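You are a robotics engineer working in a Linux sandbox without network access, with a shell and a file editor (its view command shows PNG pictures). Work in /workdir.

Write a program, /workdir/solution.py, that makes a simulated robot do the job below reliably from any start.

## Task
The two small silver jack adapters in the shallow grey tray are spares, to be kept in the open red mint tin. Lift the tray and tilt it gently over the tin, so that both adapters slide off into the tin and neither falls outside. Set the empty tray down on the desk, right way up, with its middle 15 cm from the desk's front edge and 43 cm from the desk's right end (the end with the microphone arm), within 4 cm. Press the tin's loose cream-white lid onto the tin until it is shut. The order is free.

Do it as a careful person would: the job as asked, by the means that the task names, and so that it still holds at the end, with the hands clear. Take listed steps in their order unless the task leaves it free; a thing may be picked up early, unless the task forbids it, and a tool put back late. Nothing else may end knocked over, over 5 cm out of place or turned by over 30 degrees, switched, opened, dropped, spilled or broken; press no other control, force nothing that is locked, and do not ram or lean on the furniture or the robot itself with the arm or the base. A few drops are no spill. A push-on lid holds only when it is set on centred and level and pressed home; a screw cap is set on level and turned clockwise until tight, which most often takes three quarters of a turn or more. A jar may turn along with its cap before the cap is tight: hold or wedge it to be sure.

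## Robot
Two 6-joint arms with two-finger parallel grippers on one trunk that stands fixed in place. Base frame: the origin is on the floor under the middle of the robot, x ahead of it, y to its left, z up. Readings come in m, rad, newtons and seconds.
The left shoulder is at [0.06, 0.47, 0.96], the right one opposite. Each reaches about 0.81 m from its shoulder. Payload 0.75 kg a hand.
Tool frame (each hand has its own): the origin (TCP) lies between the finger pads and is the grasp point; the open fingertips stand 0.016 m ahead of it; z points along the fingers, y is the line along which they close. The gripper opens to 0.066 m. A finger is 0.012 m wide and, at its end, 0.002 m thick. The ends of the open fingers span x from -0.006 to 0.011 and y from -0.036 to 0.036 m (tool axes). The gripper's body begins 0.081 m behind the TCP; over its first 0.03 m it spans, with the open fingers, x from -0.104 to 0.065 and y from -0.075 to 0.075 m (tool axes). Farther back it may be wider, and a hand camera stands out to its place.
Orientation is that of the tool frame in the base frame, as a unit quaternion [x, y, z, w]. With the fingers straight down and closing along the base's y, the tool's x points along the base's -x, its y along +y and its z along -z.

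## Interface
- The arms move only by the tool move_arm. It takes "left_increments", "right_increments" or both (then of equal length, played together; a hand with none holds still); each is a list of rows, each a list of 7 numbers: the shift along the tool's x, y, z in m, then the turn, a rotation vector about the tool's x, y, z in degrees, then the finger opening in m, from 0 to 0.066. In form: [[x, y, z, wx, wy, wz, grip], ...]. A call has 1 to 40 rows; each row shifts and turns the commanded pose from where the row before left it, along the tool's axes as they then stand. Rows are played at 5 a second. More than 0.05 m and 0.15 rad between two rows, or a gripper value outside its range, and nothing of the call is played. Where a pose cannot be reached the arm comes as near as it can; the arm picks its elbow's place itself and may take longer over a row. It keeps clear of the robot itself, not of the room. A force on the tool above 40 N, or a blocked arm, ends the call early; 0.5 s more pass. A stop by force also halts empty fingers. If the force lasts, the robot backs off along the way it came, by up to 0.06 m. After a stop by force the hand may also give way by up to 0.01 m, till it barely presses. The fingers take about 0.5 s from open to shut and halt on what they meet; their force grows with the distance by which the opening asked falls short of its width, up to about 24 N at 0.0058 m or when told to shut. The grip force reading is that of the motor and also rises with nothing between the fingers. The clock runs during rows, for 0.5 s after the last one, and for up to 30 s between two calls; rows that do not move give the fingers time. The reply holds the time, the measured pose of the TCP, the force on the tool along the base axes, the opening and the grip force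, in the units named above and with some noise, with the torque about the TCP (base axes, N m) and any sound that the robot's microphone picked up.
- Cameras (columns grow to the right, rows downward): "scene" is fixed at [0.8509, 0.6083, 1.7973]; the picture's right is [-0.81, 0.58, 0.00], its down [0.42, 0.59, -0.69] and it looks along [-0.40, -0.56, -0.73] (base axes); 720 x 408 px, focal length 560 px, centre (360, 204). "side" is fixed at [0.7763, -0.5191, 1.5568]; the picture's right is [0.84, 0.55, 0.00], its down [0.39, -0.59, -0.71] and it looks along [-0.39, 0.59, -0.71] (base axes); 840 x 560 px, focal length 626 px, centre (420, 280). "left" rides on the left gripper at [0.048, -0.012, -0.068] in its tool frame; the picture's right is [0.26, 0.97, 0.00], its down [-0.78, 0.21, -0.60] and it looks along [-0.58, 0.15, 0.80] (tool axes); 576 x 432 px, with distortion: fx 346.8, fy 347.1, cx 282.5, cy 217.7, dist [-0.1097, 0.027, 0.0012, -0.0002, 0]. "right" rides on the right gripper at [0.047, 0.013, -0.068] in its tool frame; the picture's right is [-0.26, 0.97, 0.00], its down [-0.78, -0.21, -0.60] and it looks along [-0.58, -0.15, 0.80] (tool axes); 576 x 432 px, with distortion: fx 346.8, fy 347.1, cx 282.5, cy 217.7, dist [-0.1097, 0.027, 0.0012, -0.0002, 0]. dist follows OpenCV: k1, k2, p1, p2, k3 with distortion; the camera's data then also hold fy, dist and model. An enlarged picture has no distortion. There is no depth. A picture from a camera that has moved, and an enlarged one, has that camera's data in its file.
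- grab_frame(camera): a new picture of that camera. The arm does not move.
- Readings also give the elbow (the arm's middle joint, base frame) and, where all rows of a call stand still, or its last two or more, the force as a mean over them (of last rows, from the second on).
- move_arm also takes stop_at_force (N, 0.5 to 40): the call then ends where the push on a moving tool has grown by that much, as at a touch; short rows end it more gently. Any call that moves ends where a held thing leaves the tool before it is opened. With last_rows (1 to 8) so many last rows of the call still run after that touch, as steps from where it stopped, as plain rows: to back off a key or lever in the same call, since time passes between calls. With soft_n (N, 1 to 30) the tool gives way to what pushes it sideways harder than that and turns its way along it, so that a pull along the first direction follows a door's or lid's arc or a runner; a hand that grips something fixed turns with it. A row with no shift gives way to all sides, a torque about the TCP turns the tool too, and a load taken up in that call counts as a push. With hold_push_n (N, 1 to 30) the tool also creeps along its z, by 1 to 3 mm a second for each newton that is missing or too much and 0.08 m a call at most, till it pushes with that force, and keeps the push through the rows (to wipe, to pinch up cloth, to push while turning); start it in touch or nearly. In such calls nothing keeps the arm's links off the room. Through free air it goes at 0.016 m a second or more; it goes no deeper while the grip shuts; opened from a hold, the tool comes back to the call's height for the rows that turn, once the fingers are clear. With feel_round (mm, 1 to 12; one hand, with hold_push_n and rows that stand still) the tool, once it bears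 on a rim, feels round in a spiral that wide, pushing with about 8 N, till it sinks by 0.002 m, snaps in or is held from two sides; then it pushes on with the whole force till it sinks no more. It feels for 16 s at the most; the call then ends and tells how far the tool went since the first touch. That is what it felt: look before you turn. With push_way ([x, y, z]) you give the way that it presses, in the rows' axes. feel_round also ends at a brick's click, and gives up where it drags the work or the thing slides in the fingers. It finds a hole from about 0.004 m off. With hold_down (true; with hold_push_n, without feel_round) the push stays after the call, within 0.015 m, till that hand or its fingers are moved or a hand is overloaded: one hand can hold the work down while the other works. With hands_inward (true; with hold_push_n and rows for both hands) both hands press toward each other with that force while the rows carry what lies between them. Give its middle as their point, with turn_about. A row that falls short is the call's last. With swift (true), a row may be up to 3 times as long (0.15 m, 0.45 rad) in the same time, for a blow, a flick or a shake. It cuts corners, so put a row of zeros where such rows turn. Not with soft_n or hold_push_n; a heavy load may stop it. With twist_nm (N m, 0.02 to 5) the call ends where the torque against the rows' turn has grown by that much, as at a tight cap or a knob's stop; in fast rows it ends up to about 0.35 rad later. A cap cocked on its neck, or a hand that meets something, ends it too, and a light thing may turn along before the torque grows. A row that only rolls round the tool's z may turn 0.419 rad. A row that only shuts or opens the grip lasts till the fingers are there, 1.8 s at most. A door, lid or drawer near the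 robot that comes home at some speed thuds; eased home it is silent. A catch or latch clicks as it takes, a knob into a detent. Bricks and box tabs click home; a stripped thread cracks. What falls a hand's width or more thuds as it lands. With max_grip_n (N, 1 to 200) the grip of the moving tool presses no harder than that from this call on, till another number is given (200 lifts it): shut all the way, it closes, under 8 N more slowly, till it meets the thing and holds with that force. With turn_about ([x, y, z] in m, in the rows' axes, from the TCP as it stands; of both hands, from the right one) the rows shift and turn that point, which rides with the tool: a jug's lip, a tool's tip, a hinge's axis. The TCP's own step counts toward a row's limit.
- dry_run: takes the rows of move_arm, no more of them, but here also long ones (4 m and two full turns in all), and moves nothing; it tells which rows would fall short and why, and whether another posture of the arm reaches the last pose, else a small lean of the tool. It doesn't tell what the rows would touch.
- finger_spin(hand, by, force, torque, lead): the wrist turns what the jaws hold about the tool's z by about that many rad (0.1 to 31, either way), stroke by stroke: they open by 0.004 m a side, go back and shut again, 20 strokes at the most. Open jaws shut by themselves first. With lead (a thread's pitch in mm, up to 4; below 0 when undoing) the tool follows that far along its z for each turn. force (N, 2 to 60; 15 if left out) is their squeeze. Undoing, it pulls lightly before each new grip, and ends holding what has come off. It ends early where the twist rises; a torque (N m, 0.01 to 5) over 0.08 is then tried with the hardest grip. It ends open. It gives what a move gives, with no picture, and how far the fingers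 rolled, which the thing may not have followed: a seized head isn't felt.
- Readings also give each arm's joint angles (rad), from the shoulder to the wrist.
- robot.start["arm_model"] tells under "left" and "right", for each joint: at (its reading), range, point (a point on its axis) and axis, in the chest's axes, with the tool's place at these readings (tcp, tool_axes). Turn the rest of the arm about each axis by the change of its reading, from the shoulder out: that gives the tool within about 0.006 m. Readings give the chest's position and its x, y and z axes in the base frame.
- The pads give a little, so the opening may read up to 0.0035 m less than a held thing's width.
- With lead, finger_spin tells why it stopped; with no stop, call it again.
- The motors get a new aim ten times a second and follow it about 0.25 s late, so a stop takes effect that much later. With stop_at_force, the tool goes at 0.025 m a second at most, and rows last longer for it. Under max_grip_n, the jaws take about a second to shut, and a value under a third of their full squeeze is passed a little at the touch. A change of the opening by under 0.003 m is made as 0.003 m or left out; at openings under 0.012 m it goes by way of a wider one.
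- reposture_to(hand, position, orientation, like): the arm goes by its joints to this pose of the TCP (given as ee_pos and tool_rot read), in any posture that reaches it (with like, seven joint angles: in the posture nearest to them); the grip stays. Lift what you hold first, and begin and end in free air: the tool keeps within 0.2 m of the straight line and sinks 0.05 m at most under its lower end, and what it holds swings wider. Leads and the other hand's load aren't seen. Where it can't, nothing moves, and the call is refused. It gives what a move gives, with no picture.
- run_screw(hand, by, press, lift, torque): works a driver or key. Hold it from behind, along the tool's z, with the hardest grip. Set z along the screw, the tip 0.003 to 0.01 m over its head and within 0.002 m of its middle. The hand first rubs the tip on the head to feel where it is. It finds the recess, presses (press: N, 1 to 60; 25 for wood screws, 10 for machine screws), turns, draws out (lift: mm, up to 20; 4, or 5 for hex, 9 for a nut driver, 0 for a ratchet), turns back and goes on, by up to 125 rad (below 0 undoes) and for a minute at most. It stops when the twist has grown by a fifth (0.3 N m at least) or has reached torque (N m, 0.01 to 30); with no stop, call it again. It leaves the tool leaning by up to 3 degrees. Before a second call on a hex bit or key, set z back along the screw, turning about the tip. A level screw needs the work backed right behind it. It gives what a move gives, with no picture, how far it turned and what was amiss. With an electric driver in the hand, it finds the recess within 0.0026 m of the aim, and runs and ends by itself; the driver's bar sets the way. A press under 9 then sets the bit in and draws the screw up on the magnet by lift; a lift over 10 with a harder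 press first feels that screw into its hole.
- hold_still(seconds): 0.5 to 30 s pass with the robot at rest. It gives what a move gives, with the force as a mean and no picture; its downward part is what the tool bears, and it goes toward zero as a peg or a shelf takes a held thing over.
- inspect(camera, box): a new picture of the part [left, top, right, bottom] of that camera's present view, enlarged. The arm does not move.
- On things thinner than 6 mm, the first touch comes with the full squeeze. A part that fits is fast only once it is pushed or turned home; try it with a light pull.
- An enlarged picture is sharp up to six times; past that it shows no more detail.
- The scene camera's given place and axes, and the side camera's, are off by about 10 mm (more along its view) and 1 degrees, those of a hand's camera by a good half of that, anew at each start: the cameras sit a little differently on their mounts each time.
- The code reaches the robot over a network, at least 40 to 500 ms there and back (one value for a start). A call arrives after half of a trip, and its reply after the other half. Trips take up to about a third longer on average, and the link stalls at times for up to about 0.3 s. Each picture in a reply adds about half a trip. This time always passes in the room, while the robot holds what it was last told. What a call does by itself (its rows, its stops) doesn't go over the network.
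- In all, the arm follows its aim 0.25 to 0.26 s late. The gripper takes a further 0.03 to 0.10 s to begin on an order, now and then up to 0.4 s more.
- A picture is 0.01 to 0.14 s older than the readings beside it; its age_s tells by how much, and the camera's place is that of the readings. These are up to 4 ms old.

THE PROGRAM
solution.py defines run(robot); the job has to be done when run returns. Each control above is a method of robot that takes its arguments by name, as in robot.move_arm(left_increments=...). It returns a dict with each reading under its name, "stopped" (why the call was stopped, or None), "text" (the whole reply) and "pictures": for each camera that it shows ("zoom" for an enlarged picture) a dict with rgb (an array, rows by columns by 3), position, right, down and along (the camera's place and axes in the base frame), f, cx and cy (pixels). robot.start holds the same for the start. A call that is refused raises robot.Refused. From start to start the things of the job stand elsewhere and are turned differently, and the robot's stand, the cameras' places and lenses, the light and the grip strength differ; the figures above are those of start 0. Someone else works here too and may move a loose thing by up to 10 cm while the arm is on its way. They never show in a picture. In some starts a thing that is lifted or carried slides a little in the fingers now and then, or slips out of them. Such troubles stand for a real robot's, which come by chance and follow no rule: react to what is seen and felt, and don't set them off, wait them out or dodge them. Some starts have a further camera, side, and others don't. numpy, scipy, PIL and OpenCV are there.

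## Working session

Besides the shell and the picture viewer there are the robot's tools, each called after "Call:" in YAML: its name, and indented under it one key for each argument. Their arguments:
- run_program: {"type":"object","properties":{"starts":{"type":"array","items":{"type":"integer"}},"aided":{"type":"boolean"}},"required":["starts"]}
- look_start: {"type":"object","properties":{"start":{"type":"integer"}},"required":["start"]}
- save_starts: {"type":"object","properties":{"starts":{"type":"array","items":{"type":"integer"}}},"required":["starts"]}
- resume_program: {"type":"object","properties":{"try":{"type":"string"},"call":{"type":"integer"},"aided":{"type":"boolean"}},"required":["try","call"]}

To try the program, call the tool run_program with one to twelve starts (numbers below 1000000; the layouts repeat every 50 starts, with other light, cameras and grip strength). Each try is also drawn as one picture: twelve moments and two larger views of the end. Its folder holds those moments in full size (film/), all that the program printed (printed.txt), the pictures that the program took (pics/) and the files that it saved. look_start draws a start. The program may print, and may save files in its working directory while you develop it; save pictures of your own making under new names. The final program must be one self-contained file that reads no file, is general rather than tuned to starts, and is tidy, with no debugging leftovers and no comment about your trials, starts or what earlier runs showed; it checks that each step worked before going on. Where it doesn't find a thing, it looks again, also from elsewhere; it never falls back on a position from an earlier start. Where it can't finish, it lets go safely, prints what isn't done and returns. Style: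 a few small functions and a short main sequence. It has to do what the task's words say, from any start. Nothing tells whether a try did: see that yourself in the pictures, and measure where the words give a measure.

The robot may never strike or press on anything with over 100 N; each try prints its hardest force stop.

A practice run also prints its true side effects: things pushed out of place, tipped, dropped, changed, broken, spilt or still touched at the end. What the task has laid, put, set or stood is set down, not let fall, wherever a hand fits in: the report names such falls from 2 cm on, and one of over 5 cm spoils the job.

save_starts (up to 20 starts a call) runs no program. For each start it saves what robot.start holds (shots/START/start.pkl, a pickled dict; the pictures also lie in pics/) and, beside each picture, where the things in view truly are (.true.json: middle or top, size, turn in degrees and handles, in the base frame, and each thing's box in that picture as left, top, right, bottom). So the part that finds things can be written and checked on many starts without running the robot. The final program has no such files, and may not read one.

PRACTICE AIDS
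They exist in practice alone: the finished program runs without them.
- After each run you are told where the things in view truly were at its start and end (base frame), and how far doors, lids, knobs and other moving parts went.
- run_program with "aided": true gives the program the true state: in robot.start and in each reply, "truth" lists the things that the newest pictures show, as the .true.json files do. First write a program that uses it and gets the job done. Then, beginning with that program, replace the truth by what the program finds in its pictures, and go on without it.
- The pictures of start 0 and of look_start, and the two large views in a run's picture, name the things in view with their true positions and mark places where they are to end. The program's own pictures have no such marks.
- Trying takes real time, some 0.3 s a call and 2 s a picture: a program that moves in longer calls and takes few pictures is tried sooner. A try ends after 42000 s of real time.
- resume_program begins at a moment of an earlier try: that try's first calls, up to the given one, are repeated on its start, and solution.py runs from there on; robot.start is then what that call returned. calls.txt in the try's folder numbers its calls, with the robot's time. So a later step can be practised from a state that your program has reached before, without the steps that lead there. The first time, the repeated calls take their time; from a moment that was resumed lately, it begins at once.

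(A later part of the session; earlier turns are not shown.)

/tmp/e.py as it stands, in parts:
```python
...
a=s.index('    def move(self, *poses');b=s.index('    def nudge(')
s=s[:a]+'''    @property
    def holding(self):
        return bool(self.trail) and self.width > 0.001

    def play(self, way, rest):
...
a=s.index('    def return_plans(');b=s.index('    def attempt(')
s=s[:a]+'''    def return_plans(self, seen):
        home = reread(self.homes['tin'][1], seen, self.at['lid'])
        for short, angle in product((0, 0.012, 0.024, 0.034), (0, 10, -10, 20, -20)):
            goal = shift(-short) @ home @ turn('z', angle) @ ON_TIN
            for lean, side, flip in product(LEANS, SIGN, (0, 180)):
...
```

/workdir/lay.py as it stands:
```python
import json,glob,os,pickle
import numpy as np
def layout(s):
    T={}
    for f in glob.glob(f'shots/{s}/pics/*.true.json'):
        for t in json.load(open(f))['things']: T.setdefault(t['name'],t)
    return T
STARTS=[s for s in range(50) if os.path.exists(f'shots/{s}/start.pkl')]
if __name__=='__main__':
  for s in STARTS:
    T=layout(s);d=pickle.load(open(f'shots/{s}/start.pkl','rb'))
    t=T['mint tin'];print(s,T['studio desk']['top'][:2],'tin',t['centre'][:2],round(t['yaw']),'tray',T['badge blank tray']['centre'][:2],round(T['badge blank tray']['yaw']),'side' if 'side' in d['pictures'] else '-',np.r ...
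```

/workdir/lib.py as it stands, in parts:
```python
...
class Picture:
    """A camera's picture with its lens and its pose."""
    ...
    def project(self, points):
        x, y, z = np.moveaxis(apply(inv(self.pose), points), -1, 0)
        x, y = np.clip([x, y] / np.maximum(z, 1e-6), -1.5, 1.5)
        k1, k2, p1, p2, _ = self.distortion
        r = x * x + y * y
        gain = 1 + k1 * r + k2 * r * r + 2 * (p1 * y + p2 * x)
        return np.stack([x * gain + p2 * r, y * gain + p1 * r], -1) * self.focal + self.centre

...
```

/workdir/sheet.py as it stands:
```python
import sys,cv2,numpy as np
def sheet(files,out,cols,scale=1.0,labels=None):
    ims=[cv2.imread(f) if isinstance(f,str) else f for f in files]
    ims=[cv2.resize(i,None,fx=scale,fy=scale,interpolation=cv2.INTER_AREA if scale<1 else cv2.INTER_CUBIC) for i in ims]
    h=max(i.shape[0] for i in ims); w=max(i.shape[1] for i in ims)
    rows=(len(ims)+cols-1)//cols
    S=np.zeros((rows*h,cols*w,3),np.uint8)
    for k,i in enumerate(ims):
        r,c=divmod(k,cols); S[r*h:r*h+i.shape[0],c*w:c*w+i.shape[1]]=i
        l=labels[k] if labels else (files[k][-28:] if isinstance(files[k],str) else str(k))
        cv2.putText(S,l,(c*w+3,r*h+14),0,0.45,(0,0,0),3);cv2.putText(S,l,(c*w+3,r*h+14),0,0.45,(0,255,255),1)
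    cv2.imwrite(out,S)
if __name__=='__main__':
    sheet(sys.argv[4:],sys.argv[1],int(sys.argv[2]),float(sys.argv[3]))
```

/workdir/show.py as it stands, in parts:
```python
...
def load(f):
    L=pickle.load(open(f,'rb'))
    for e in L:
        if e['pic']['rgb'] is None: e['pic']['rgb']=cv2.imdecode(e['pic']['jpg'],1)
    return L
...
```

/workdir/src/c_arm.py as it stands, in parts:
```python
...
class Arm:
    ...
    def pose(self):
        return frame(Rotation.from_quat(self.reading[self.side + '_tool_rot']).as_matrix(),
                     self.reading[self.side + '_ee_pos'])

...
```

View /workdir/v/a.png

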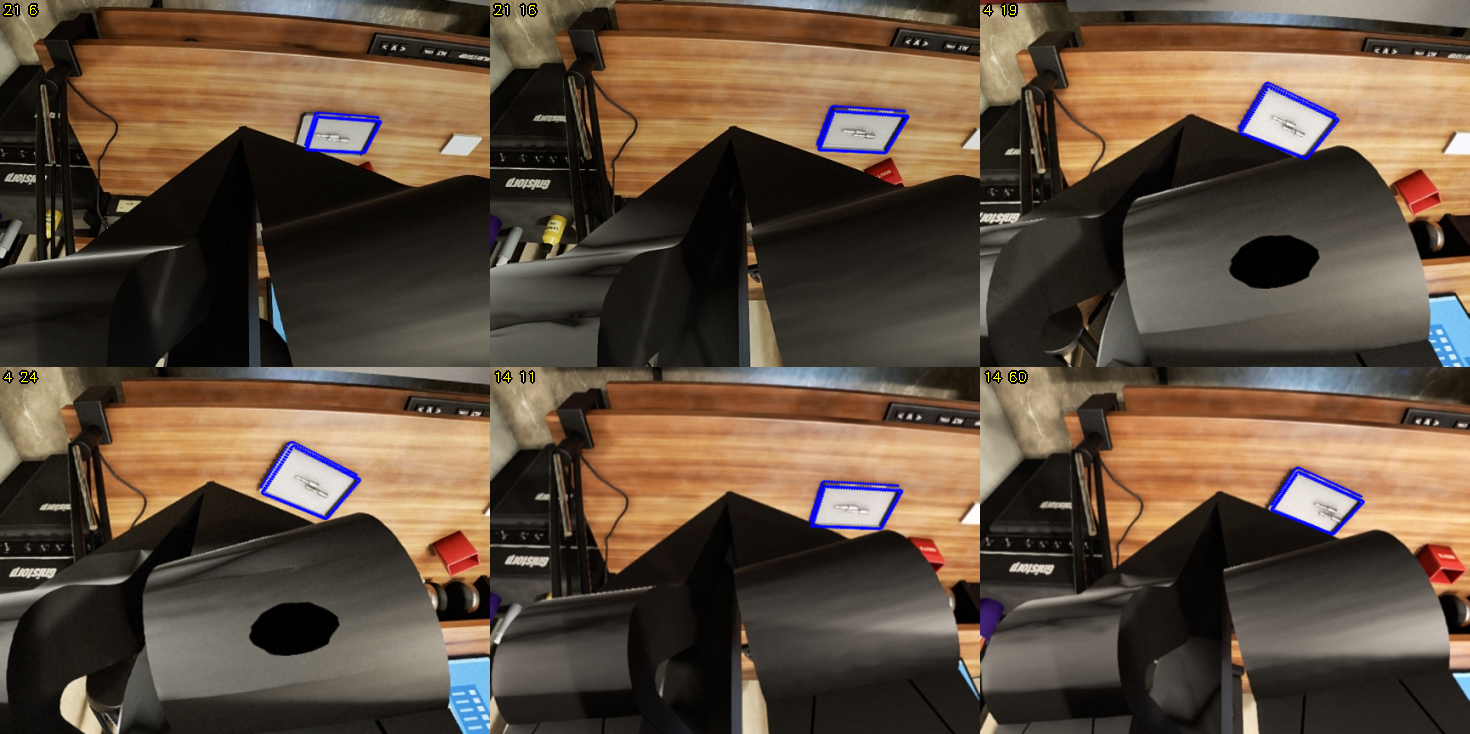

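```bash
cd /workdir; python3 - <<'E'
from show import *
from lay import *
ims=[];lab=[];P=[]
for s in STARTS:
    d=pickle.load(open(f'shots/{s}/start.pkl','rb'));p=Picture(d['pictures']['scene']);top=np.array(layout(s)['studio desk']['top'])
    c=top+(-.18,-.72,0);u=p.project(np.array([c,c+(.15,0,0),c+(.15,.43,0)]))
    P.append((s,*p.pose[:3,3].round(2),round(p.focal[0]),*u.round().ravel()))
    if len(ims)<12:
        im=np.ascontiguousarray(d['pictures']['scene']['rgb'][:,:,::-1])
        for q in u: cv2.circle(im,tuple(int(x) for x in q),4,(0,255,0),1)
        ims.append(im);lab.append(str(s))
P=np.array(P);print(P.min(0),P.max(0),sep='\n');print(P[np.argsort(P[:,6])[:5]])
sheet(ims,'v/a.png',3,.68,lab)
E
```

```text
[  0.     0.27  -0.74   1.38 408.   -65.    27.   -35.    50.   210.   182.  ]
[ 39.     1.     0.7    1.93 560.   455.   849.   589.   782.   431.   388.  ]
[[  6.     0.6    0.33   1.63 560.   237.    27.   175.    50.   257.   182.  ]
 [ 14.     0.59   0.38   1.61 560.   225.    39.   162.    62.   245.   194.  ]
 [ 28.     0.66   0.35   1.65 531.   202.    43.   144.    70.   241.   193.  ]
 [  5.     0.69   0.53   1.91 560.   258.    64.   209.    81.   269.   187.  ]
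 [ 13.     0.7    0.4    1.58 560.   187.    69.   125.    95.   225.   214.  ]]
```

View /workdir/v/a.png

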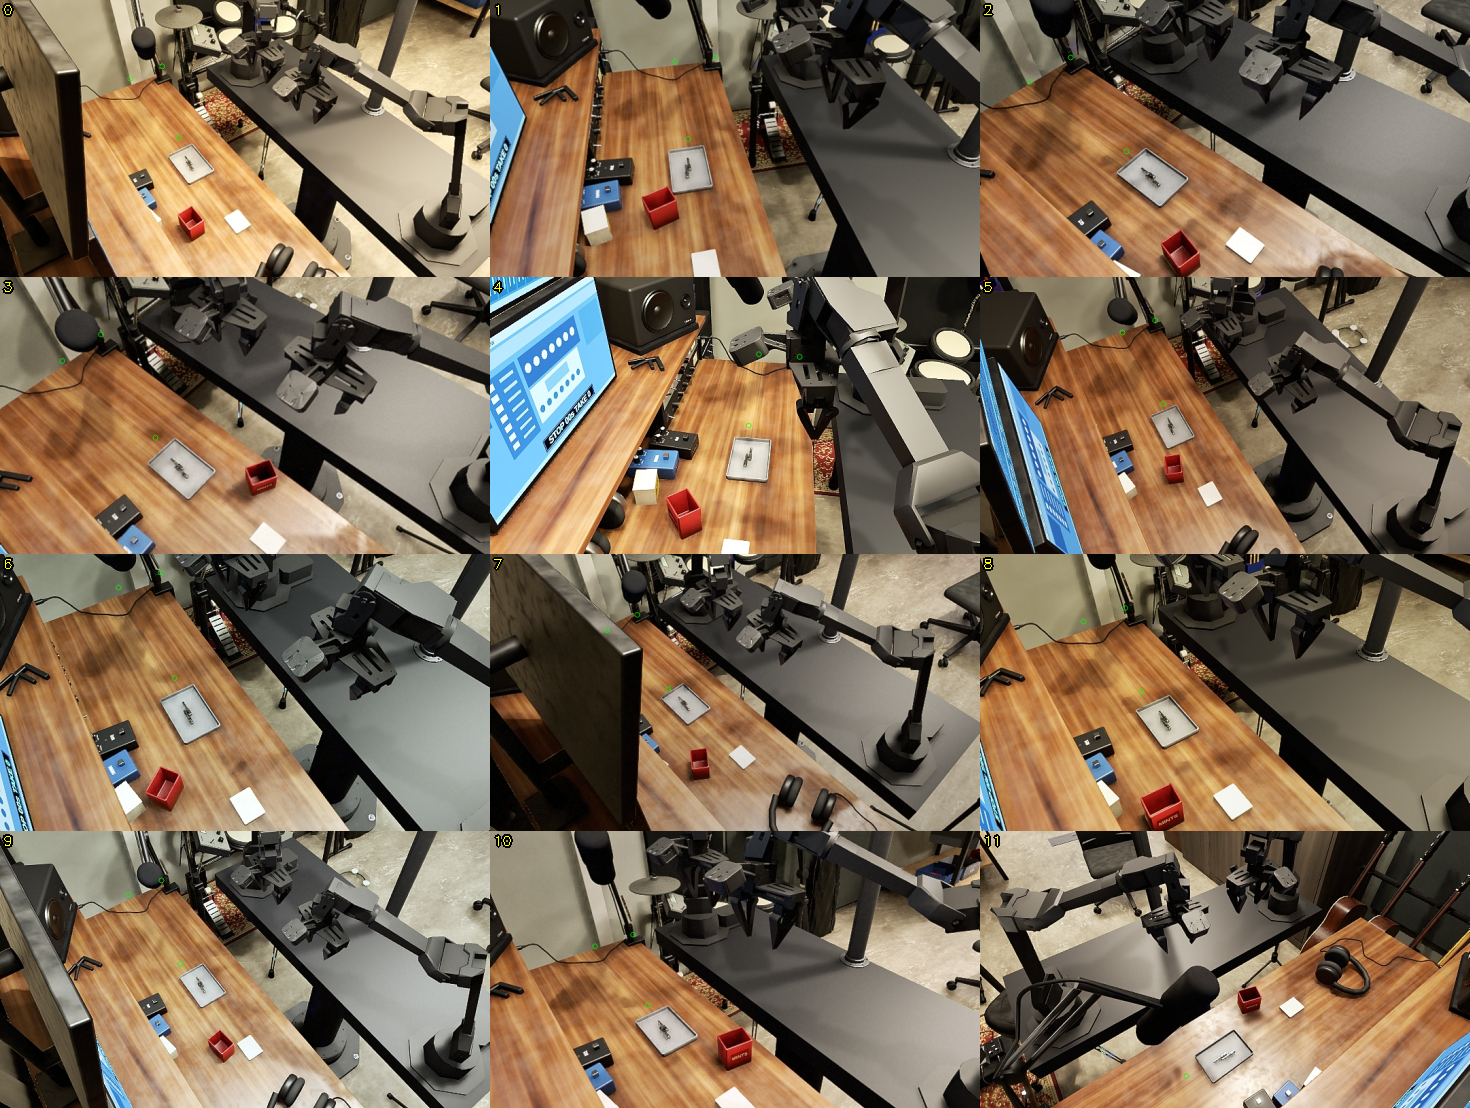

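```bash
cd /workdir; ls; ls src; wc -l src/[a-e]_*.py; cat mk.sh; cat src/a_geometry.py
```

```text
cal.pkl
core.py
dev.py
ed.py
exp1.py
exp2.py
exp3.py
exp4.py
kin.py
kin0.py
lay.py
lib.py
libdev.py
marks.pkl
mk.sh
moves.txt
pick.py
pics
pours.py
poursim.py
runs
scan.py
sheet.py
shots
show.py
showlog.py
solution.py
src
src_v1
src_v2
src_v3
src_v4
start0
t1.py
t10.py
t11.py
t12.py
t13.py
t14.py
t15.py
t16.py
t17.py
t18.py
t19.py
t2.py
t20.py
t21.py
t22.py
t23.py
t24.py
t25.py
t26.py
t27.py
t28.py
t29.py
t3.py
t30.py
t31.py
t32.py
t33.py
t34.py
t35.py
t36.py
t37.py
t38.py
t38b.py
t39.py
t4.py
t40.py
t41.py
t42.py
t43.py
t44.py
t45.py
t46.py
t47.py
t48.py
t49.py
t5.py
t50.py
t51.py
t52.py
t53.py
t54.py
t55.py
t56.py
t57.py
t58.py
t59.py
t6.py
t60.py
t61.py
t62.py
t63.py
t64.py
t65.py
t7.py
t8.py
t9.py
tab.py
trace.txt
v
vis.py
a_geometry.py
b_vision.py
c_arm.py
d_steps.py
dev.py
e_job.py
exp10.py
exp11.py
exp12.py
exp13.py
exp14.py
exp5.py
exp6.py
exp7.py
exp8.py
exp9.py
log.py
tmp13.py
  103 src/a_geometry.py
  294 src/b_vision.py
  255 src/c_arm.py
  155 src/d_steps.py
  378 src/e_job.py
 1185 total
#!/bin/bash
cd /workdir; cat src/[a-z]_*.py > lib.py
if [ -n "$1" ]; then cat lib.py src/dev.py src/$1.py > solution.py; else cp lib.py solution.py; fi
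cat lib.py src/dev.py > libdev.py
python3 -c "import solution"
"""Pour two jack adapters from a tray into a tin, set the tray down and shut the tin.

Poses are 4 x 4 matrices in the base frame, lengths are in metres and angles in degrees.
A thing's frame lies in the middle of its underside, with x along its length.
"""
from collections import namedtuple
from contextlib import suppress
from functools import partial
from itertools import product

import cv2
import numpy as np
from numpy.linalg import inv, norm
from scipy.ndimage import gaussian_filter1d
from scipy.spatial.distance import cdist
from scipy.spatial.transform import Rotation


class Trouble(Exception):
    """A step did not work."""


# ---------------------------------------------------------------- poses

def frame(rotation=np.eye(3), position=(0, 0, 0)):
    T = np.eye(4)
    T[:3, :3], T[:3, 3] = rotation, position
    return T


def shift(x=0.0, y=0.0, z=0.0):
    return frame(position=(x, y, z))


def turn(axis, degrees):
    i, j = {'x': (1, 2), 'y': (2, 0), 'z': (0, 1)}[axis]
    c, s, T = np.cos(np.radians(degrees)), np.sin(np.radians(degrees)), np.eye(4)
    T[i, i], T[i, j], T[j, i], T[j, j] = c, -s, s, c
    return T


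def twist(vector):
    """The pose of a shift and a rotation vector (rad), given as six numbers."""
    return frame(Rotation.from_rotvec(vector[3:]).as_matrix(), vector[:3])


def apply(T, points):
    return np.asarray(points) @ T[:3, :3].T + T[:3, 3]


def rotation_vector(T):
    return Rotation.from_matrix(T[:3, :3]).as_rotvec()


def heading(T):
    return np.degrees(np.arctan2(T[1, 0], T[0, 0]))


def tilt(T):
    return np.degrees(np.arccos(min(T[2, 2], 1)))


def level(T):
    return shift(*T[:3, 3]) @ turn('z', heading(T))


def apart(A, B):
    return norm((A - B)[:2, 3])


def facing(T, like):
    """T or T turned by half a turn, whichever heads more like the other pose."""
    return T if T[:2, 0] @ like[:2, 0] >= 0 else T @ turn('z', 180)


def reread(goal, before, now):
    """A goal shifted by the gap between two readings of a thing, unless that has been moved."""
    return shift(*(now - before)[:3, 3]) @ goal if apart(before, now) < 0.045 else goal


def hand(x, y, z, yaw=0, lean=0):
    """A tool pose with the fingers down, their tips leaning toward the heading yaw."""
    return shift(x, y, z) @ turn('z', yaw) @ turn('y', 180 - lean)


def pinch(x, y, z, yaw, lean):
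    """Like hand, for the point between the pads' ends."""
    return hand(x, y, z, yaw, lean) @ shift(z=-0.012)


def hover(T):
    """The tool pose from which a grasp is begun and to which the hand withdraws."""
    return shift(z=0.035) @ T @ shift(z=-0.02)


def between(A, B, stride):
    """Poses from A (left out) to B, at most a stride apart; a radian counts as 0.22 m."""
    way, swing = (B - A)[:3, 3], rotation_vector(inv(A) @ B)
    count = int(max(norm(way), 0.22 * norm(swing)) / stride) + 1
    return [shift(*way * t) @ A @ twist(np.r_[0, 0, 0, swing * t])
            for t in np.arange(1, count + 1) / count]
```

```bash
cd /workdir; cat src/b_vision.py
```

```text
# ---------------------------------------------------------------- seeing

def redness(r, g, b):
    return (r - 1.6 * g + 0.6 * np.minimum(b, g)) / (r + 25)


def greyness(r, g, b):
    return (np.minimum(r, b) + 1) / (np.maximum(r, b) + 15)


def whiteness(r, g, b):
    return b / 255


def woodiness(r, g, b):
    return (r - b) / 255


def darkness(r, g, b):
    return -np.log(r + 40)


def ring(length, width, radius, z):
    """The corner points of a level rectangle with rounded corners."""
    angles = np.radians([a + 90 * k for k in range(4) for a in (0, 30, 60, 90)])
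    corners = np.repeat([[1, 1], [-1, 1], [-1, -1], [1, -1]], 4, 0)
    middles = corners * [length / 2 - radius, width / 2 - radius]
    return np.c_[middles + radius * np.c_[np.cos(angles), np.sin(angles)], np.full(16, z)]


# A shape stands out by a colour measure along the silhouette of one of its hulls, and round its
# hollows. The tray has four hulls, since its long and its short outer walls may each be lit or
# dark. The colour of a whole shape ends at its silhouette.
Shape = namedtuple('Shape', 'name length width height colour hulls hollows whole',
                   defaults=[(), False])
TIN = Shape('tin', 0.065, 0.05, 0.07, redness,
            [np.r_[ring(0.065, 0.05, 0.003, 0), ring(0.065, 0.05, 0.003, 0.07)]])
SHADED_TIN = TIN._replace(hollows=[ring(0.061, 0.046, 0.001, 0.07)], whole=True)
LID = Shape('lid', 0.068, 0.053, 0.012, whiteness, [ring(0.068, 0.053, 0.003, 0.012)])
TRAY = Shape('tray', 0.15, 0.1, 0.014, greyness,
             [np.r_[ring(0.15, 0.1, 0.005, 0.014), ring(length, width, 0.005, 0)]
              for length, width in product((0.15, 0.1), (0.1, 0.05))])
ADAPTER = Shape('adapter', 0.046, 0.007, 0.009, greyness, [ring(0.046, 0.008, 0.002, 0.005)])
TILTED_TRAY = TRAY._replace(hulls=TRAY.hulls[:1], whole=True)
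ROUND_LID = np.r_[ring(0.072, 0.057, 0.003, -0.002), ring(0.072, 0.057, 0.003, 0.014)]
TRAY_WALL, TRAY_FLOOR, TIN_WALL = 0.0025, 0.0035, 0.002


class Picture:
    """A camera's picture with its lens and its pose."""

    def __init__(self, data):
        self.rgb = cv2.GaussianBlur(data['rgb'].astype(np.float32), (0, 0), 0.7)
        axes = np.array([data['right'], data['down'], data['along']]).T
        self.pose = frame(Rotation.from_matrix(axes).as_matrix(), data['position'])
        self.focal = np.array([data['f'], data.get('fy', data['f'])])
        self.centre = np.array([data['cx'], data['cy']]) - 0.5
        self.distortion = data.get('dist', np.zeros(5))

    def colour(self, measure):
        return measure(*cv2.split(self.rgb)).astype(np.float32)

    def project(self, points):
        x, y, z = np.moveaxis(apply(inv(self.pose), points), -1, 0)
        x, y = np.clip([x, y] / np.maximum(z, 1e-6), -1.5, 1.5)
        k1, k2, p1, p2, _ = self.distortion
        r = x * x + y * y
        gain = 1 + k1 * r + k2 * r * r + 2 * (p1 * y + p2 * x)
        return np.stack([x * gain + p2 * r, y * gain + p1 * r], -1) * self.focal + self.centre

    def scale(self, T):
        """Pixels per metre at a pose."""
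        return self.focal[0] / max((inv(self.pose) @ T)[2, 3], 0.05)


def sample(image, pixels):
    """The image's values at a grid of pixels; NaN outside the image."""
    return cv2.remap(image, pixels.astype(np.float32), None, cv2.INTER_LINEAR,
                     borderValue=(np.nan,) * 3)


def overhead(picture, measure, plane, xs, ys):
    """A colour measure as seen from above on a plane, with a row for each x."""
    grid = np.stack([*np.meshgrid(xs, ys, indexing='ij'), np.zeros((len(xs), len(ys)))], -1)
    return sample(picture.colour(measure), picture.project(apply(plane, grid)))


def silhouette(picture, hull, T):
    """The edges that bound a hull in the picture, as pairs of points in its own frame."""
    pixels = picture.project(apply(T, hull)).astype(np.float32)
    order = cv2.convexHull(pixels, returnPoints=False).ravel()
    return list(zip(hull[order], hull[np.roll(order, -1)]))


def outline(picture, hull, hollows, T):
    """The silhouette of a hull and, running the other way round, those of its hollows."""
    inner = [(b, a) for hollow in hollows for a, b in silhouette(picture, hollow, T)]
    return silhouette(picture, hull, T) + inner


def tray_edges(picture, T):
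    """Where the tray's foot and its bright rim may stand out."""
    foot = [(a, b) for a, b in silhouette(picture, TRAY.hulls[0], T) if a[2] + b[2] == 0]
    return foot + outline(picture, ring(0.15, 0.1, 0.005, 0.014), [ring(0.145, 0.095, 0.003, 0.014)], T)


def trace(picture, edges, T, spacing):
    """Points along the edges and the outward normal of each in the picture."""
    points, ways = [], []
    for a, b in edges:
        count = round(norm(b - a) / spacing)
        points += [a + (b - a) * (k + 0.5) / count for k in range(count)]
        ways += [b - a] * count
    points, ways = np.array(points), np.array(ways)
    way = picture.project(apply(T, points + 0.01 * ways)) - picture.project(apply(T, points))
    return points, way[:, ::-1] * [1, -1] / (norm(way, axis=1, keepdims=True) + 1e-9)


def search(picture, image, edges, T, span, spacing):
    """For several depths: the best contrast across the edges within the span, and its pose."""
    steps = np.linspace(-span, span, 17)
    points, normals = trace(picture, edges, T, spacing)
    normals = normals * max(0.1 * span * picture.scale(T), 2)
    for depth in np.linspace(-1.2 * span, 1.2 * span, 7):
        shifts = np.array(list(product(steps, steps, [depth]))) @ picture.pose[:3, :3].T
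        pixels = picture.project(apply(T, points) + shifts[:, None])
        contrast = sample(image, pixels - normals) - sample(image, pixels + normals)
        scores = np.clip(np.nan_to_num(contrast), -0.2, 0.2).mean(1)
        yield scores.max(), shift(*shifts[scores.argmax()]) @ T


def nearest_edges(image, pixels, normals, reach):
    """Where the image falls most steeply along each normal, and how far to trust that."""
    steps = np.arange(-reach - 3, reach + 3.1, 0.5)
    profiles = sample(image, pixels[:, None] + steps[:, None] * normals[:, None])
    slopes = np.nan_to_num(-2 * gaussian_filter1d(profiles, 1.5, order=1, mode='nearest'))
    k = 6 + np.argmax(slopes[:, 6:-6] * (1 - 0.4 * (steps[6:-6] / reach) ** 2), 1)
    a, b, c = (slopes[np.arange(len(k)), k + i] for i in (-1, 0, 1))
    offsets = steps[k] + np.clip(0.25 * (a - c) / np.minimum(a - 2 * b + c, -1e-9), -0.5, 0.5)
    return pixels + offsets[:, None] * normals, (b > 0.015) * np.clip(b / 0.05, 0, 1)


def refine(picture, image, edges_at, T, spacing, leeway, reaches=(12, 8, 5, 3, 3)):
    """Fit a pose to the image's edges. Returns it and the share of edge points that agree."""
    prior, x = np.diag(np.array(leeway) ** -2.0), np.zeros(6)
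    for reach in reaches:
        points, normals = trace(picture, edges_at(T @ twist(x)), T @ twist(x), spacing)
        pixels = picture.project(apply(T @ twist(x), points))
        found, trust = nearest_edges(image, pixels, normals, reach)

        def misfit(x):
            return ((picture.project(apply(T @ twist(x), points)) - found) * normals).sum(1)

        for _ in range(4):
            r = misfit(x)
            J = np.array([(misfit(x + 1e-5 * e) - r) / 1e-5 for e in np.eye(6)])
            weighted = J * trust / (1 + (4 * r / reach) ** 2) ** 2 / (reach / 2) ** 2
            x = x - np.linalg.solve(weighted @ J.T + prior, weighted @ r + prior @ x)
    return T @ twist(x), np.mean(trust / (1 + (misfit(x) / 1.5) ** 4))


def wholeness(picture, image, shape, T):
    """From -1 to 1: how far the shape's colour ends at its silhouette and does not go on outside."""
    points, normals = trace(picture, silhouette(picture, shape.hulls[0], T), T, shape.length / 48)
    steps = np.array([-1.5, 1.5, 3, 5, 7, 9])[:, None, None] / 1000 * picture.scale(T)
    inside, *outside = sample(image, picture.project(apply(T, points)) + steps * normals)
    return np.clip(np.nan_to_num(inside - np.fmax.reduce(outside)) / 0.15, -1, 1).mean()


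def fit(picture, shape, guess, span=0.02, turns=(0,), axis='z', sway=0.08, pull=0, hidden=None):
    """The pose of a shape near a guess, and the share of its outline that is seen there.

    The guess is shifted by up to the span and turned about the axis by each of the turns. A pull
    favours poses near it. What lies behind the hull of the hidden points is left out.
    """
    image, spacing = picture.colour(shape.colour), shape.length / 12
    leeway, fits = (0.03, 0.03, 0.03, sway, sway, sway), []
    if hidden is not None:
        cv2.fillConvexPoly(image, cv2.convexHull(np.int32(picture.project(hidden))), np.nan)
    for hull in shape.hulls:
        edges_at = partial(outline, picture, hull, shape.hollows)
        starts = [start for T in (guess @ turn(axis, angle) for angle in turns)
                  for start in search(picture, image, edges_at(T), T, span, spacing)]
        starts = sorted(starts, key=lambda start: -start[0])[:4 + 3 * len(turns[:4])]
        fits += [refine(picture, image, edges_at, T, spacing / 4, leeway) for _, T in starts]
    if shape is TRAY:
        image, edges_at = picture.colour(whiteness), partial(tray_edges, picture)
        fits = [refine(picture, image, edges_at, T, spacing / 4, leeway, (5, 3, 3)) for T, _ in fits]
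    merits = [seen + shape.whole * wholeness(picture, image, shape, T)
              - pull * (norm((T - guess)[:3, 3]) / span) ** 2 for T, seen in fits]
    return fits[np.argmax(merits)]


def spot(picture, shape, near, radius):
    """The likeliest pose of a shape that stands in the plane of near, within a radius of it."""
    cell, hull = 0.003, shape.hulls[0]
    steps, height = np.arange(-radius - 0.1, radius + 0.1, cell), hull[:, 2].mean()
    plane = shift(*near[:3, 3]) @ shift(z=height)
    image = overhead(picture, shape.colour, plane, steps, steps)
    unseen = np.isnan(image) | (np.hypot(steps[:, None], steps) > radius)
    image = np.nan_to_num(image, nan=np.nanmedian(np.r_[image.ravel(), 0]))
    ray, grid, best = (plane - picture.pose)[:3, 3], np.mgrid[-40:41, -40:41], (-np.inf, near)
    for angle in range(0, 180, 10):
        corners = apply(turn('z', angle), hull) - np.outer(hull[:, 2] - height, ray / ray[2])
        polygon = cv2.convexHull(np.int32(corners[:, 1::-1] / cell + 40.5))
        inside = cv2.fillConvexPoly(np.zeros((81, 81)), polygon, 1)
        rim = cv2.dilate(inside, np.ones((9, 9))) - inside
        x, y = np.tensordot(turn('z', -angle)[:2, :2] / [[shape.length], [shape.width]], grid, 1)
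        masks = [inside] + [rim * (a > np.abs(b)) for a, b in ((x, y), (-x, y), (y, x), (-y, x))]
        middle, *sides = (cv2.filter2D(image, -1, mask / mask.sum()) for mask in masks)
        score = np.where(unseen, -np.inf, 2 * middle - np.mean(sides, 0) - np.max(sides, 0))
        i, j = np.unravel_index(score.argmax(), score.shape)
        if score[i, j] > best[0]:
            best = score[i, j], shift(*near[:3, 3]) @ shift(steps[i], steps[j]) @ turn('z', angle)
    return facing(best[1], near)


def spot_bar(picture, shape, near, radius):
    """Like spot, for a small bright bar that has bare wood all round it."""
    steps, origin = np.arange(-radius - 0.04, radius + 0.04, 0.001), shift(*near[:3, 3])
    image, wood = (np.nan_to_num(overhead(picture, measure, origin @ shift(z=0.005), steps, steps))
                   for measure in (shape.colour, woodiness))
    bars = np.uint8(cv2.morphologyEx(image, cv2.MORPH_TOPHAT, np.ones((21, 21))) > 0.15)
    bars = cv2.morphologyEx(bars, cv2.MORPH_CLOSE, np.ones((5, 5)))
    for contour in cv2.findContours(bars, cv2.RETR_EXTERNAL, cv2.CHAIN_APPROX_NONE)[0]:
        middle, sides, angle = cv2.minAreaRect(contour)
        y, x = steps[0] + 0.001 * np.array(middle)
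        if 38 < max(sides) < 56 and 5 < min(sides) < 14 and np.hypot(x, y) < radius:
            box = np.int32(cv2.boxPoints((middle, np.add(sides, 16), angle)))
            rim = cv2.polylines(np.zeros_like(bars), [box], True, 1) > 0
            inside = cv2.fillPoly(np.zeros_like(bars), [contour], 1) > 0
            bare = (wood[rim] > 0.2) & (image[rim] < 0.64)
            if np.percentile(image[inside], 80) > 0.68 and bare.mean() > 0.75:
                angle = 90 * (sides[0] > sides[1]) - angle
                return facing(origin @ shift(x, y) @ turn('z', angle), near)
    raise Trouble(f'no {shape.name} is seen on the desk')


def desk_corner(picture, tray):
    """The desk's front right corner, x pointing away, seen in the plane that the tray lies on."""
    plane = tray @ turn('z', -heading(tray))
    xs, ys = np.arange(-0.35, 0.3, 0.002), np.arange(-0.75, 0.1, 0.002)
    views = {angle: overhead(picture, lambda r, g, b: g, plane @ turn('z', angle), xs, ys)
             for angle in np.arange(-9, 9.1, 0.5)}
    wood = overhead(picture, woodiness, plane, xs, ys) > 0.2
    fronts, ends = [], []
    for angle, view in views.items():
        rise = np.nan_to_num((view[4:] - view[:-4]) * wood[4:])[:, ys > -0.35].mean(1)
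        fronts.append((rise.max(), angle, xs[2 + rise.argmax()]))
    front_rise, front_angle, x = max(fronts)
    for angle, view in views.items():
        rise = np.nan_to_num(view[:, 6:] - view[:, :-6])[np.abs(xs - x - 0.15) < 0.08].mean(0)
        rise *= (ys[3:-3] < -0.2) * (abs(angle - front_angle) <= 2)
        ends.append((rise.max(), ys[3 + rise.argmax()]))
    end_rise, y = max(ends)
    if min(front_rise, end_rise) < 20:
        raise Trouble('the edges of the desk are not seen')
    return plane @ turn('z', front_angle) @ shift(x, y - 0.015)  # the end is seen a little short


def adapters_along(picture, tray):
    """The x of the adapter toward the tray's -y and of the other one; None if it is empty."""
    xs, ys = np.arange(-0.066, 0.066, 0.001), np.arange(-0.046, 0.046, 0.001)
    image = np.nan_to_num(overhead(picture, darkness, tray @ shift(z=0.008), xs, ys))
    lines = np.uint8(cv2.morphologyEx(image, cv2.MORPH_TOPHAT, np.ones((9, 9))) > 0.13)
    blob = cv2.morphologyEx(lines, cv2.MORPH_CLOSE, np.ones((9, 9)), borderValue=0)
    blob = cv2.morphologyEx(blob, cv2.MORPH_OPEN, np.ones((5, 5)), borderValue=0)
    x = xs[np.nonzero(blob.T)[1]]
    return [half.mean() for half in np.array_split(x, 2)] if len(x) > 80 else None


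def dark_rings(picture, tin):
    """How many dark rings of adapters are seen on the tin's floor; each shows two or three."""
    xs, ys = np.arange(-0.03, 0.03, 0.0005), np.arange(-0.022, 0.022, 0.0005)
    image = overhead(picture, lambda r, g, b: -np.log(b + 40), tin @ shift(z=0.008), xs, ys)
    lines = cv2.morphologyEx(np.nan_to_num(image), cv2.MORPH_TOPHAT, np.ones((5, 1))) > 0.2
    lines = cv2.morphologyEx(np.uint8(lines), cv2.MORPH_OPEN, np.ones((1, 3)))
    return cv2.connectedComponents(cv2.dilate(lines, np.ones((3, 3))))[0] - 1


def red_unchanged(before, after):
    """The share of a picture's red pixels that are about as bright in a later one."""
    change = np.log((after.rgb[..., 0] + 10) / (before.rgb[..., 0] + 10))
    return np.mean(np.abs(change[before.colour(redness) > 0.3]) < 0.3)


def finger_edges(opening):
    """The edges of both fingers' ends that a hand's camera sees, in the tool frame."""
    corners = np.array([[10.7, 9.3, -1.1], [6.2, 1.9, 18.9], [6.2, -0.1, 18.9],
                        [-3.4, -0.1, 18.9], [-10.8, 1.9, -1.1]]) / 1000 + [0, opening / 2, 0]
    edges = [(corners[i + 1], corners[i]) for i in (0, 2, 3)]
    return edges + [(b * [1, -1, 1], a * [1, -1, 1]) for a, b in edges]
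```

```bash
cd /workdir; cat src/c_arm.py
```

```text
# ---------------------------------------------------------------- moving

OPEN = 0.066
LIFT = shift(z=0.025)
SIGN = {'left': -1, 'right': 1}
STRAIGHT = 49  # the elbow's angle below which the arm is hard to steer
# How far at least each joint's command leads it while its angle falls, and while it rises.
FRICTION = np.array([[-0.05, -1.7, -0.3, 0, -0.1, 0], [0.1, 0.5, 0.3, 0, 0.1, 0]])


def shoulder(side):
    return np.array([0.06, -0.47 * SIGN[side], 0.96])


def tool_pose(side, q):
    return (shift(*shoulder(side)) @ turn('z', q[0]) @ turn('y', q[1]) @ shift(0.0596, 0, 0.3)
            @ turn('y', q[2]) @ shift(z=0.3) @ turn('z', q[3]) @ turn('y', q[4])
            @ turn('z', q[5]) @ shift(z=0.2))


def joint_angles(side, T):
    """The joint angles of a tool pose, with the elbow up and the wrist bent down."""
    wrist = apply(T, (0, 0, -0.2)) - shoulder(side)
    upper, offset = np.hypot(0.0596, 0.3), np.arctan2(0.0596, 0.3)
    bend = np.arccos(np.clip((wrist @ wrist - upper ** 2 - 0.09) / (0.6 * upper), -1, 1))
    lift = (np.arctan2(norm(wrist[:2]), wrist[2]) - offset
            - np.arctan2(0.3 * np.sin(bend), upper + 0.3 * np.cos(bend)))
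    arm = np.degrees([np.arctan2(wrist[1], wrist[0]), lift, bend + offset])
    M = (turn('z', arm[0]) @ turn('y', arm[1] + arm[2])).T @ T
    return np.r_[arm, np.degrees([np.arctan2(M[1, 2], M[0, 2]), np.arccos(np.clip(M[2, 2], -1, 1)),
                                  np.arctan2(M[2, 1], -M[2, 0])])]


def forearm(side, T):
    """Points along the forearm and the wrist at a tool pose."""
    q = joint_angles(side, T)
    elbow = apply(turn('z', q[0]) @ turn('y', q[1]), (0.0596, 0, 0.3)) + shoulder(side)
    wrist, palm = apply(T, [(0, 0, -0.2), (0, 0, -0.1)])
    return np.r_[np.linspace(elbow, wrist, 12), np.linspace(wrist, palm, 4)]


def stretch(side, *poses):
    """A cost for a straight elbow on a way through the poses; inf if they are out of range."""
    way = [poses[0]] + [T for A, B in zip(poses, poses[1:]) for T in between(A, B, 0.04)]
    q = np.array([joint_angles(side, T) for T in way])
    inside = (q > [-160, -95, 37, -160, 14, -160]) & (q < [160, 66, 170, 160, 120, 160])
    if inside.all() and np.all(np.abs(np.diff(q, axis=0)) < 60):
        return max(62 - q[:, 2].min(), 0) + 3 * max(STRAIGHT - q[:, 2].min(), 0)
    return np.inf


class Arm:
    """One arm with its gripper and its camera."""

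    def __init__(self, robot, side):
        self.robot, self.side, self.reading = robot, side, robot.start
        self.command, self.opening, self.trail, self.low = self.pose, OPEN, [], False
        self.lens = Picture(robot.start['pictures'][side])
        self.mount = self.given_mount = inv(self.pose) @ self.lens.pose

    @property
    def pose(self):
        return frame(Rotation.from_quat(self.reading[self.side + '_tool_rot']).as_matrix(),
                     self.reading[self.side + '_ee_pos'])

    @property
    def width(self):
        return self.reading[self.side + '_width']

    @property
    def push(self):
        return self.reading[self.side + '_contact_force'][2]

    @property
    def joints(self):
        return joint_angles(self.side, self.pose)

    @property
    def lag(self):
        return joint_angles(self.side, self.command) - self.joints

    @property
    def holding(self):
        return bool(self.trail) and self.width > 0.001

    def play(self, way, rest):
        """Command the poses of a way, then rest for some rows. Returns why it stopped early."""
        rows = []
        for T in way:
            step, self.command = inv(self.command) @ T, T
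            rows.append([*step[:3, 3], *np.degrees(rotation_vector(step)), self.opening])
        rows = np.array(rows + [[0] * 6 + [self.opening]] * rest).tolist()
        for k in range(0, len(rows), 40):
            self.reading = self.robot.move_arm(**{self.side + '_increments': rows[k:k + 40]})
            if self.reading['stopped']:
                self.command = self.pose
                return self.reading['stopped']
            if 'out of reach' in self.reading['text']:
                self.anchor()
                break
        return None

    def anchor(self):
        """Command the present pose anew, since the robot has cut a move short."""
        self.command, side = self.pose, self.side
        with suppress(self.robot.Refused):
            self.reading = self.robot.reposture_to(
                hand=side, position=self.reading[side + '_ee_pos'],
                orientation=self.reading[side + '_tool_rot'], like=self.reading[side + '_joint angles'])

    def move(self, goal=None, speed=0.12, rest=1):
        """Move in a straight line. With a straight elbow, friction alone can read as a blow."""
        for _ in range(3):
            stop = self.play([] if goal is None else between(self.command, goal, speed / 5), rest)
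            if not stop:
                return
            if 'force' not in stop or self.joints[2] > STRAIGHT:
                break
        raise Trouble(f'the {self.side} arm has {stop}')

    def nudge(self, goal, speed=0.06):
        """Move to a goal nearby, commanding beyond it what the joints lose to sag and friction."""
        aim, lag = joint_angles(self.side, goal), self.lag
        lag = np.where(aim < self.joints - 0.12, np.minimum(lag, FRICTION[0]), lag)
        lag = np.where(aim > self.joints + 0.12, np.maximum(lag, FRICTION[1]), lag)
        self.move(tool_pose(self.side, aim + lag), speed=speed, rest=0)

    def follow(self, *poses):
        """Carry what the hand holds through the poses, and remember them for the way back."""
        for pose in poses:
            self.nudge(pose, speed=0.08)
            self.trail.append(pose)

    def settle(self, goal, within=0.0015, height=0.003):
        """Nudge the tool until it is read at the goal, or bears on something above it."""
        for _ in range(6):
            rise = (goal - self.pose)[2, 3]
            if (apart(goal, self.pose) < within and abs(rise) < height
                    and norm(rotation_vector(inv(self.pose) @ goal)) < 0.01 + 7 * within):
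                break
            if rise < 0 and self.lag[1] > 2:
                break
            self.nudge(goal)

    def sink(self, line, step):
        """Nudge the tool a step down the vertical through a pose. Returns how far it went."""
        height = self.pose[2, 3]
        self.nudge(shift(z=height - step - line[2, 3]) @ line)
        return height - self.pose[2, 3]

    def touch_down(self, goal, within=0.0015):
        """Come down on a goal whose height is roughly known, until the tool rests lightly."""
        self.low, sunk = True, []
        self.settle(shift(z=0.017) @ goal, within, height=0.005)
        while self.pose[2, 3] > goal[2, 3] - 0.03 and len(sunk) < 20:
            sunk.append(self.sink(goal, 0.004))
            early = max((self.pose - goal)[2, 3] - 0.006, 0)  # friction stalls it too
            stalled = len(sunk) > 1 and sum(sunk[-2:]) < 0.003 and self.lag[1] > 1.15 + 60 * early
            if stalled or self.push > 22:
                eased = self.joints + self.lag * 0.8 / max(self.lag[1], 0.8)
                return self.move(tool_pose(self.side, eased), rest=0)
        raise Trouble(f'the {self.side} hand feels nothing to rest on')

    def press(self, force):
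        """Push straight down on what the tool rests on, until the force reads so high."""
        command, pose = self.command, self.pose
        with suppress(Trouble):  # a stop by force is a full press too
            for _ in range(10):
                if self.push < force:
                    self.sink(pose, 0.008)
            self.move(rest=2)
            self.move(command, speed=0.06, rest=0)

    def set_fingers(self, opening):
        self.opening = opening
        self.move(rest=4)

    def grip(self, width):
        """Shut the fingers on a thing of a known width."""
        self.low = True
        self.set_fingers(0)
        if not 0.88 * width - 0.001 < self.width < 1.08 * width + 0.003:
            raise Trouble(f'the {self.side} hand has missed its grasp')
        self.trail = [self.pose]

    def lift(self, height=0.025):
        self.settle(shift(z=height) @ self.pose, within=0.005, height=0.005)
        self.move()

    def put(self, goal, within=0.004):
        """Set down what the hand holds and withdraw. Returns the pose in which it let go."""
        self.touch_down(goal, within)
        rest, self.trail = self.pose, []
        self.set_fingers(min(self.width + 0.025, OPEN))
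        self.settle(shift(z=0.03) @ rest, within=0.004, height=0.008)
        self.move(hover(rest))
        self.low = False
        return rest

    def let_go(self):
        """Take what the hand holds back the way it came and set it down; lift an empty hand."""
        if self.holding:
            for pose in [self.pose, *self.trail[::-1]]:
                self.nudge(LIFT @ pose, speed=0.08)
            self.put(self.trail[0])
        elif self.low and self.pose[2, 3] < 0.95:
            self.set_fingers(min(self.width + 0.025, OPEN))
            self.nudge(hover(self.pose))
        self.trail, self.low = [], False

    def look(self, shape=None, at=None, margin=0.02):
        """A picture from the hand's camera: all of its view, or enlarged on a shape at a pose."""
        if shape is None:
            data = self.robot.grab_frame(camera=self.side)['pictures'][self.side]
        else:
            self.lens.pose = self.pose @ self.mount
            pixels, size = self.lens.project(apply(at, shape.hulls[0])), self.lens.rgb.shape[1::-1]
            half = (np.ptp(pixels, axis=0) / 2 + margin * self.lens.scale(at)) / size
            half = np.multiply(size, np.clip(half.max(), 0.09, 0.5))
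            middle = np.clip((pixels.min(0) + pixels.max(0)) / 2, half, size - half)
            box = [int(x) for x in (*(middle - half), *(middle + half))]
            data = self.robot.inspect(camera=self.side, box=box)['pictures']['zoom']
        picture = Picture(data)
        picture.pose = picture.pose @ inv(self.given_mount) @ self.mount
        return picture

    def calibrate(self, poses):
        """Find how the camera truly sits on the hand, from the open fingers in its picture."""
        self.opening = OPEN
        for pose in poses:
            self.move(pose, rest=2)
            picture, edges = self.look(), finger_edges(self.width)
            image = picture.colour(darkness)
            _, tool = max(search(picture, image, edges, self.pose, 0.014, 0.002), key=lambda s: s[0])
            tool, seen = refine(picture, image, lambda T: edges, tool, 0.001,
                                (0.005, 0.005, 0.008, 0.006, 0.006, 0.008))
            if seen > 0.7:
                self.mount = inv(tool) @ picture.pose
                return
        raise Trouble(f'the {self.side} camera does not make out its fingers')

    def viewpoint(self, T):
        """The pose from which the camera sees a thing from close by, clear of the fingers."""
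        x, y, _ = T[:3, 3] - shoulder(self.side)
        tool = hand(0, 0, 0, np.degrees(np.arctan2(y, x)), np.interp(np.hypot(x, y), (0.66, 0.78), (20, 35)))
        return shift(*(T[:3, 3] - apply(tool @ self.mount, (0, -0.035, 0.24)))) @ tool

    def aimed(self, eye, target):
        """The pose that puts the camera at eye, with the target in the middle of its picture."""
        x, y, z = np.subtract(target, eye)
        camera = (shift(*eye) @ turn('z', np.degrees(np.arctan2(y, x)))
                  @ turn('y', np.degrees(np.arctan2(np.hypot(x, y), z))) @ turn('z', 90))
        return camera @ inv(self.mount)
```

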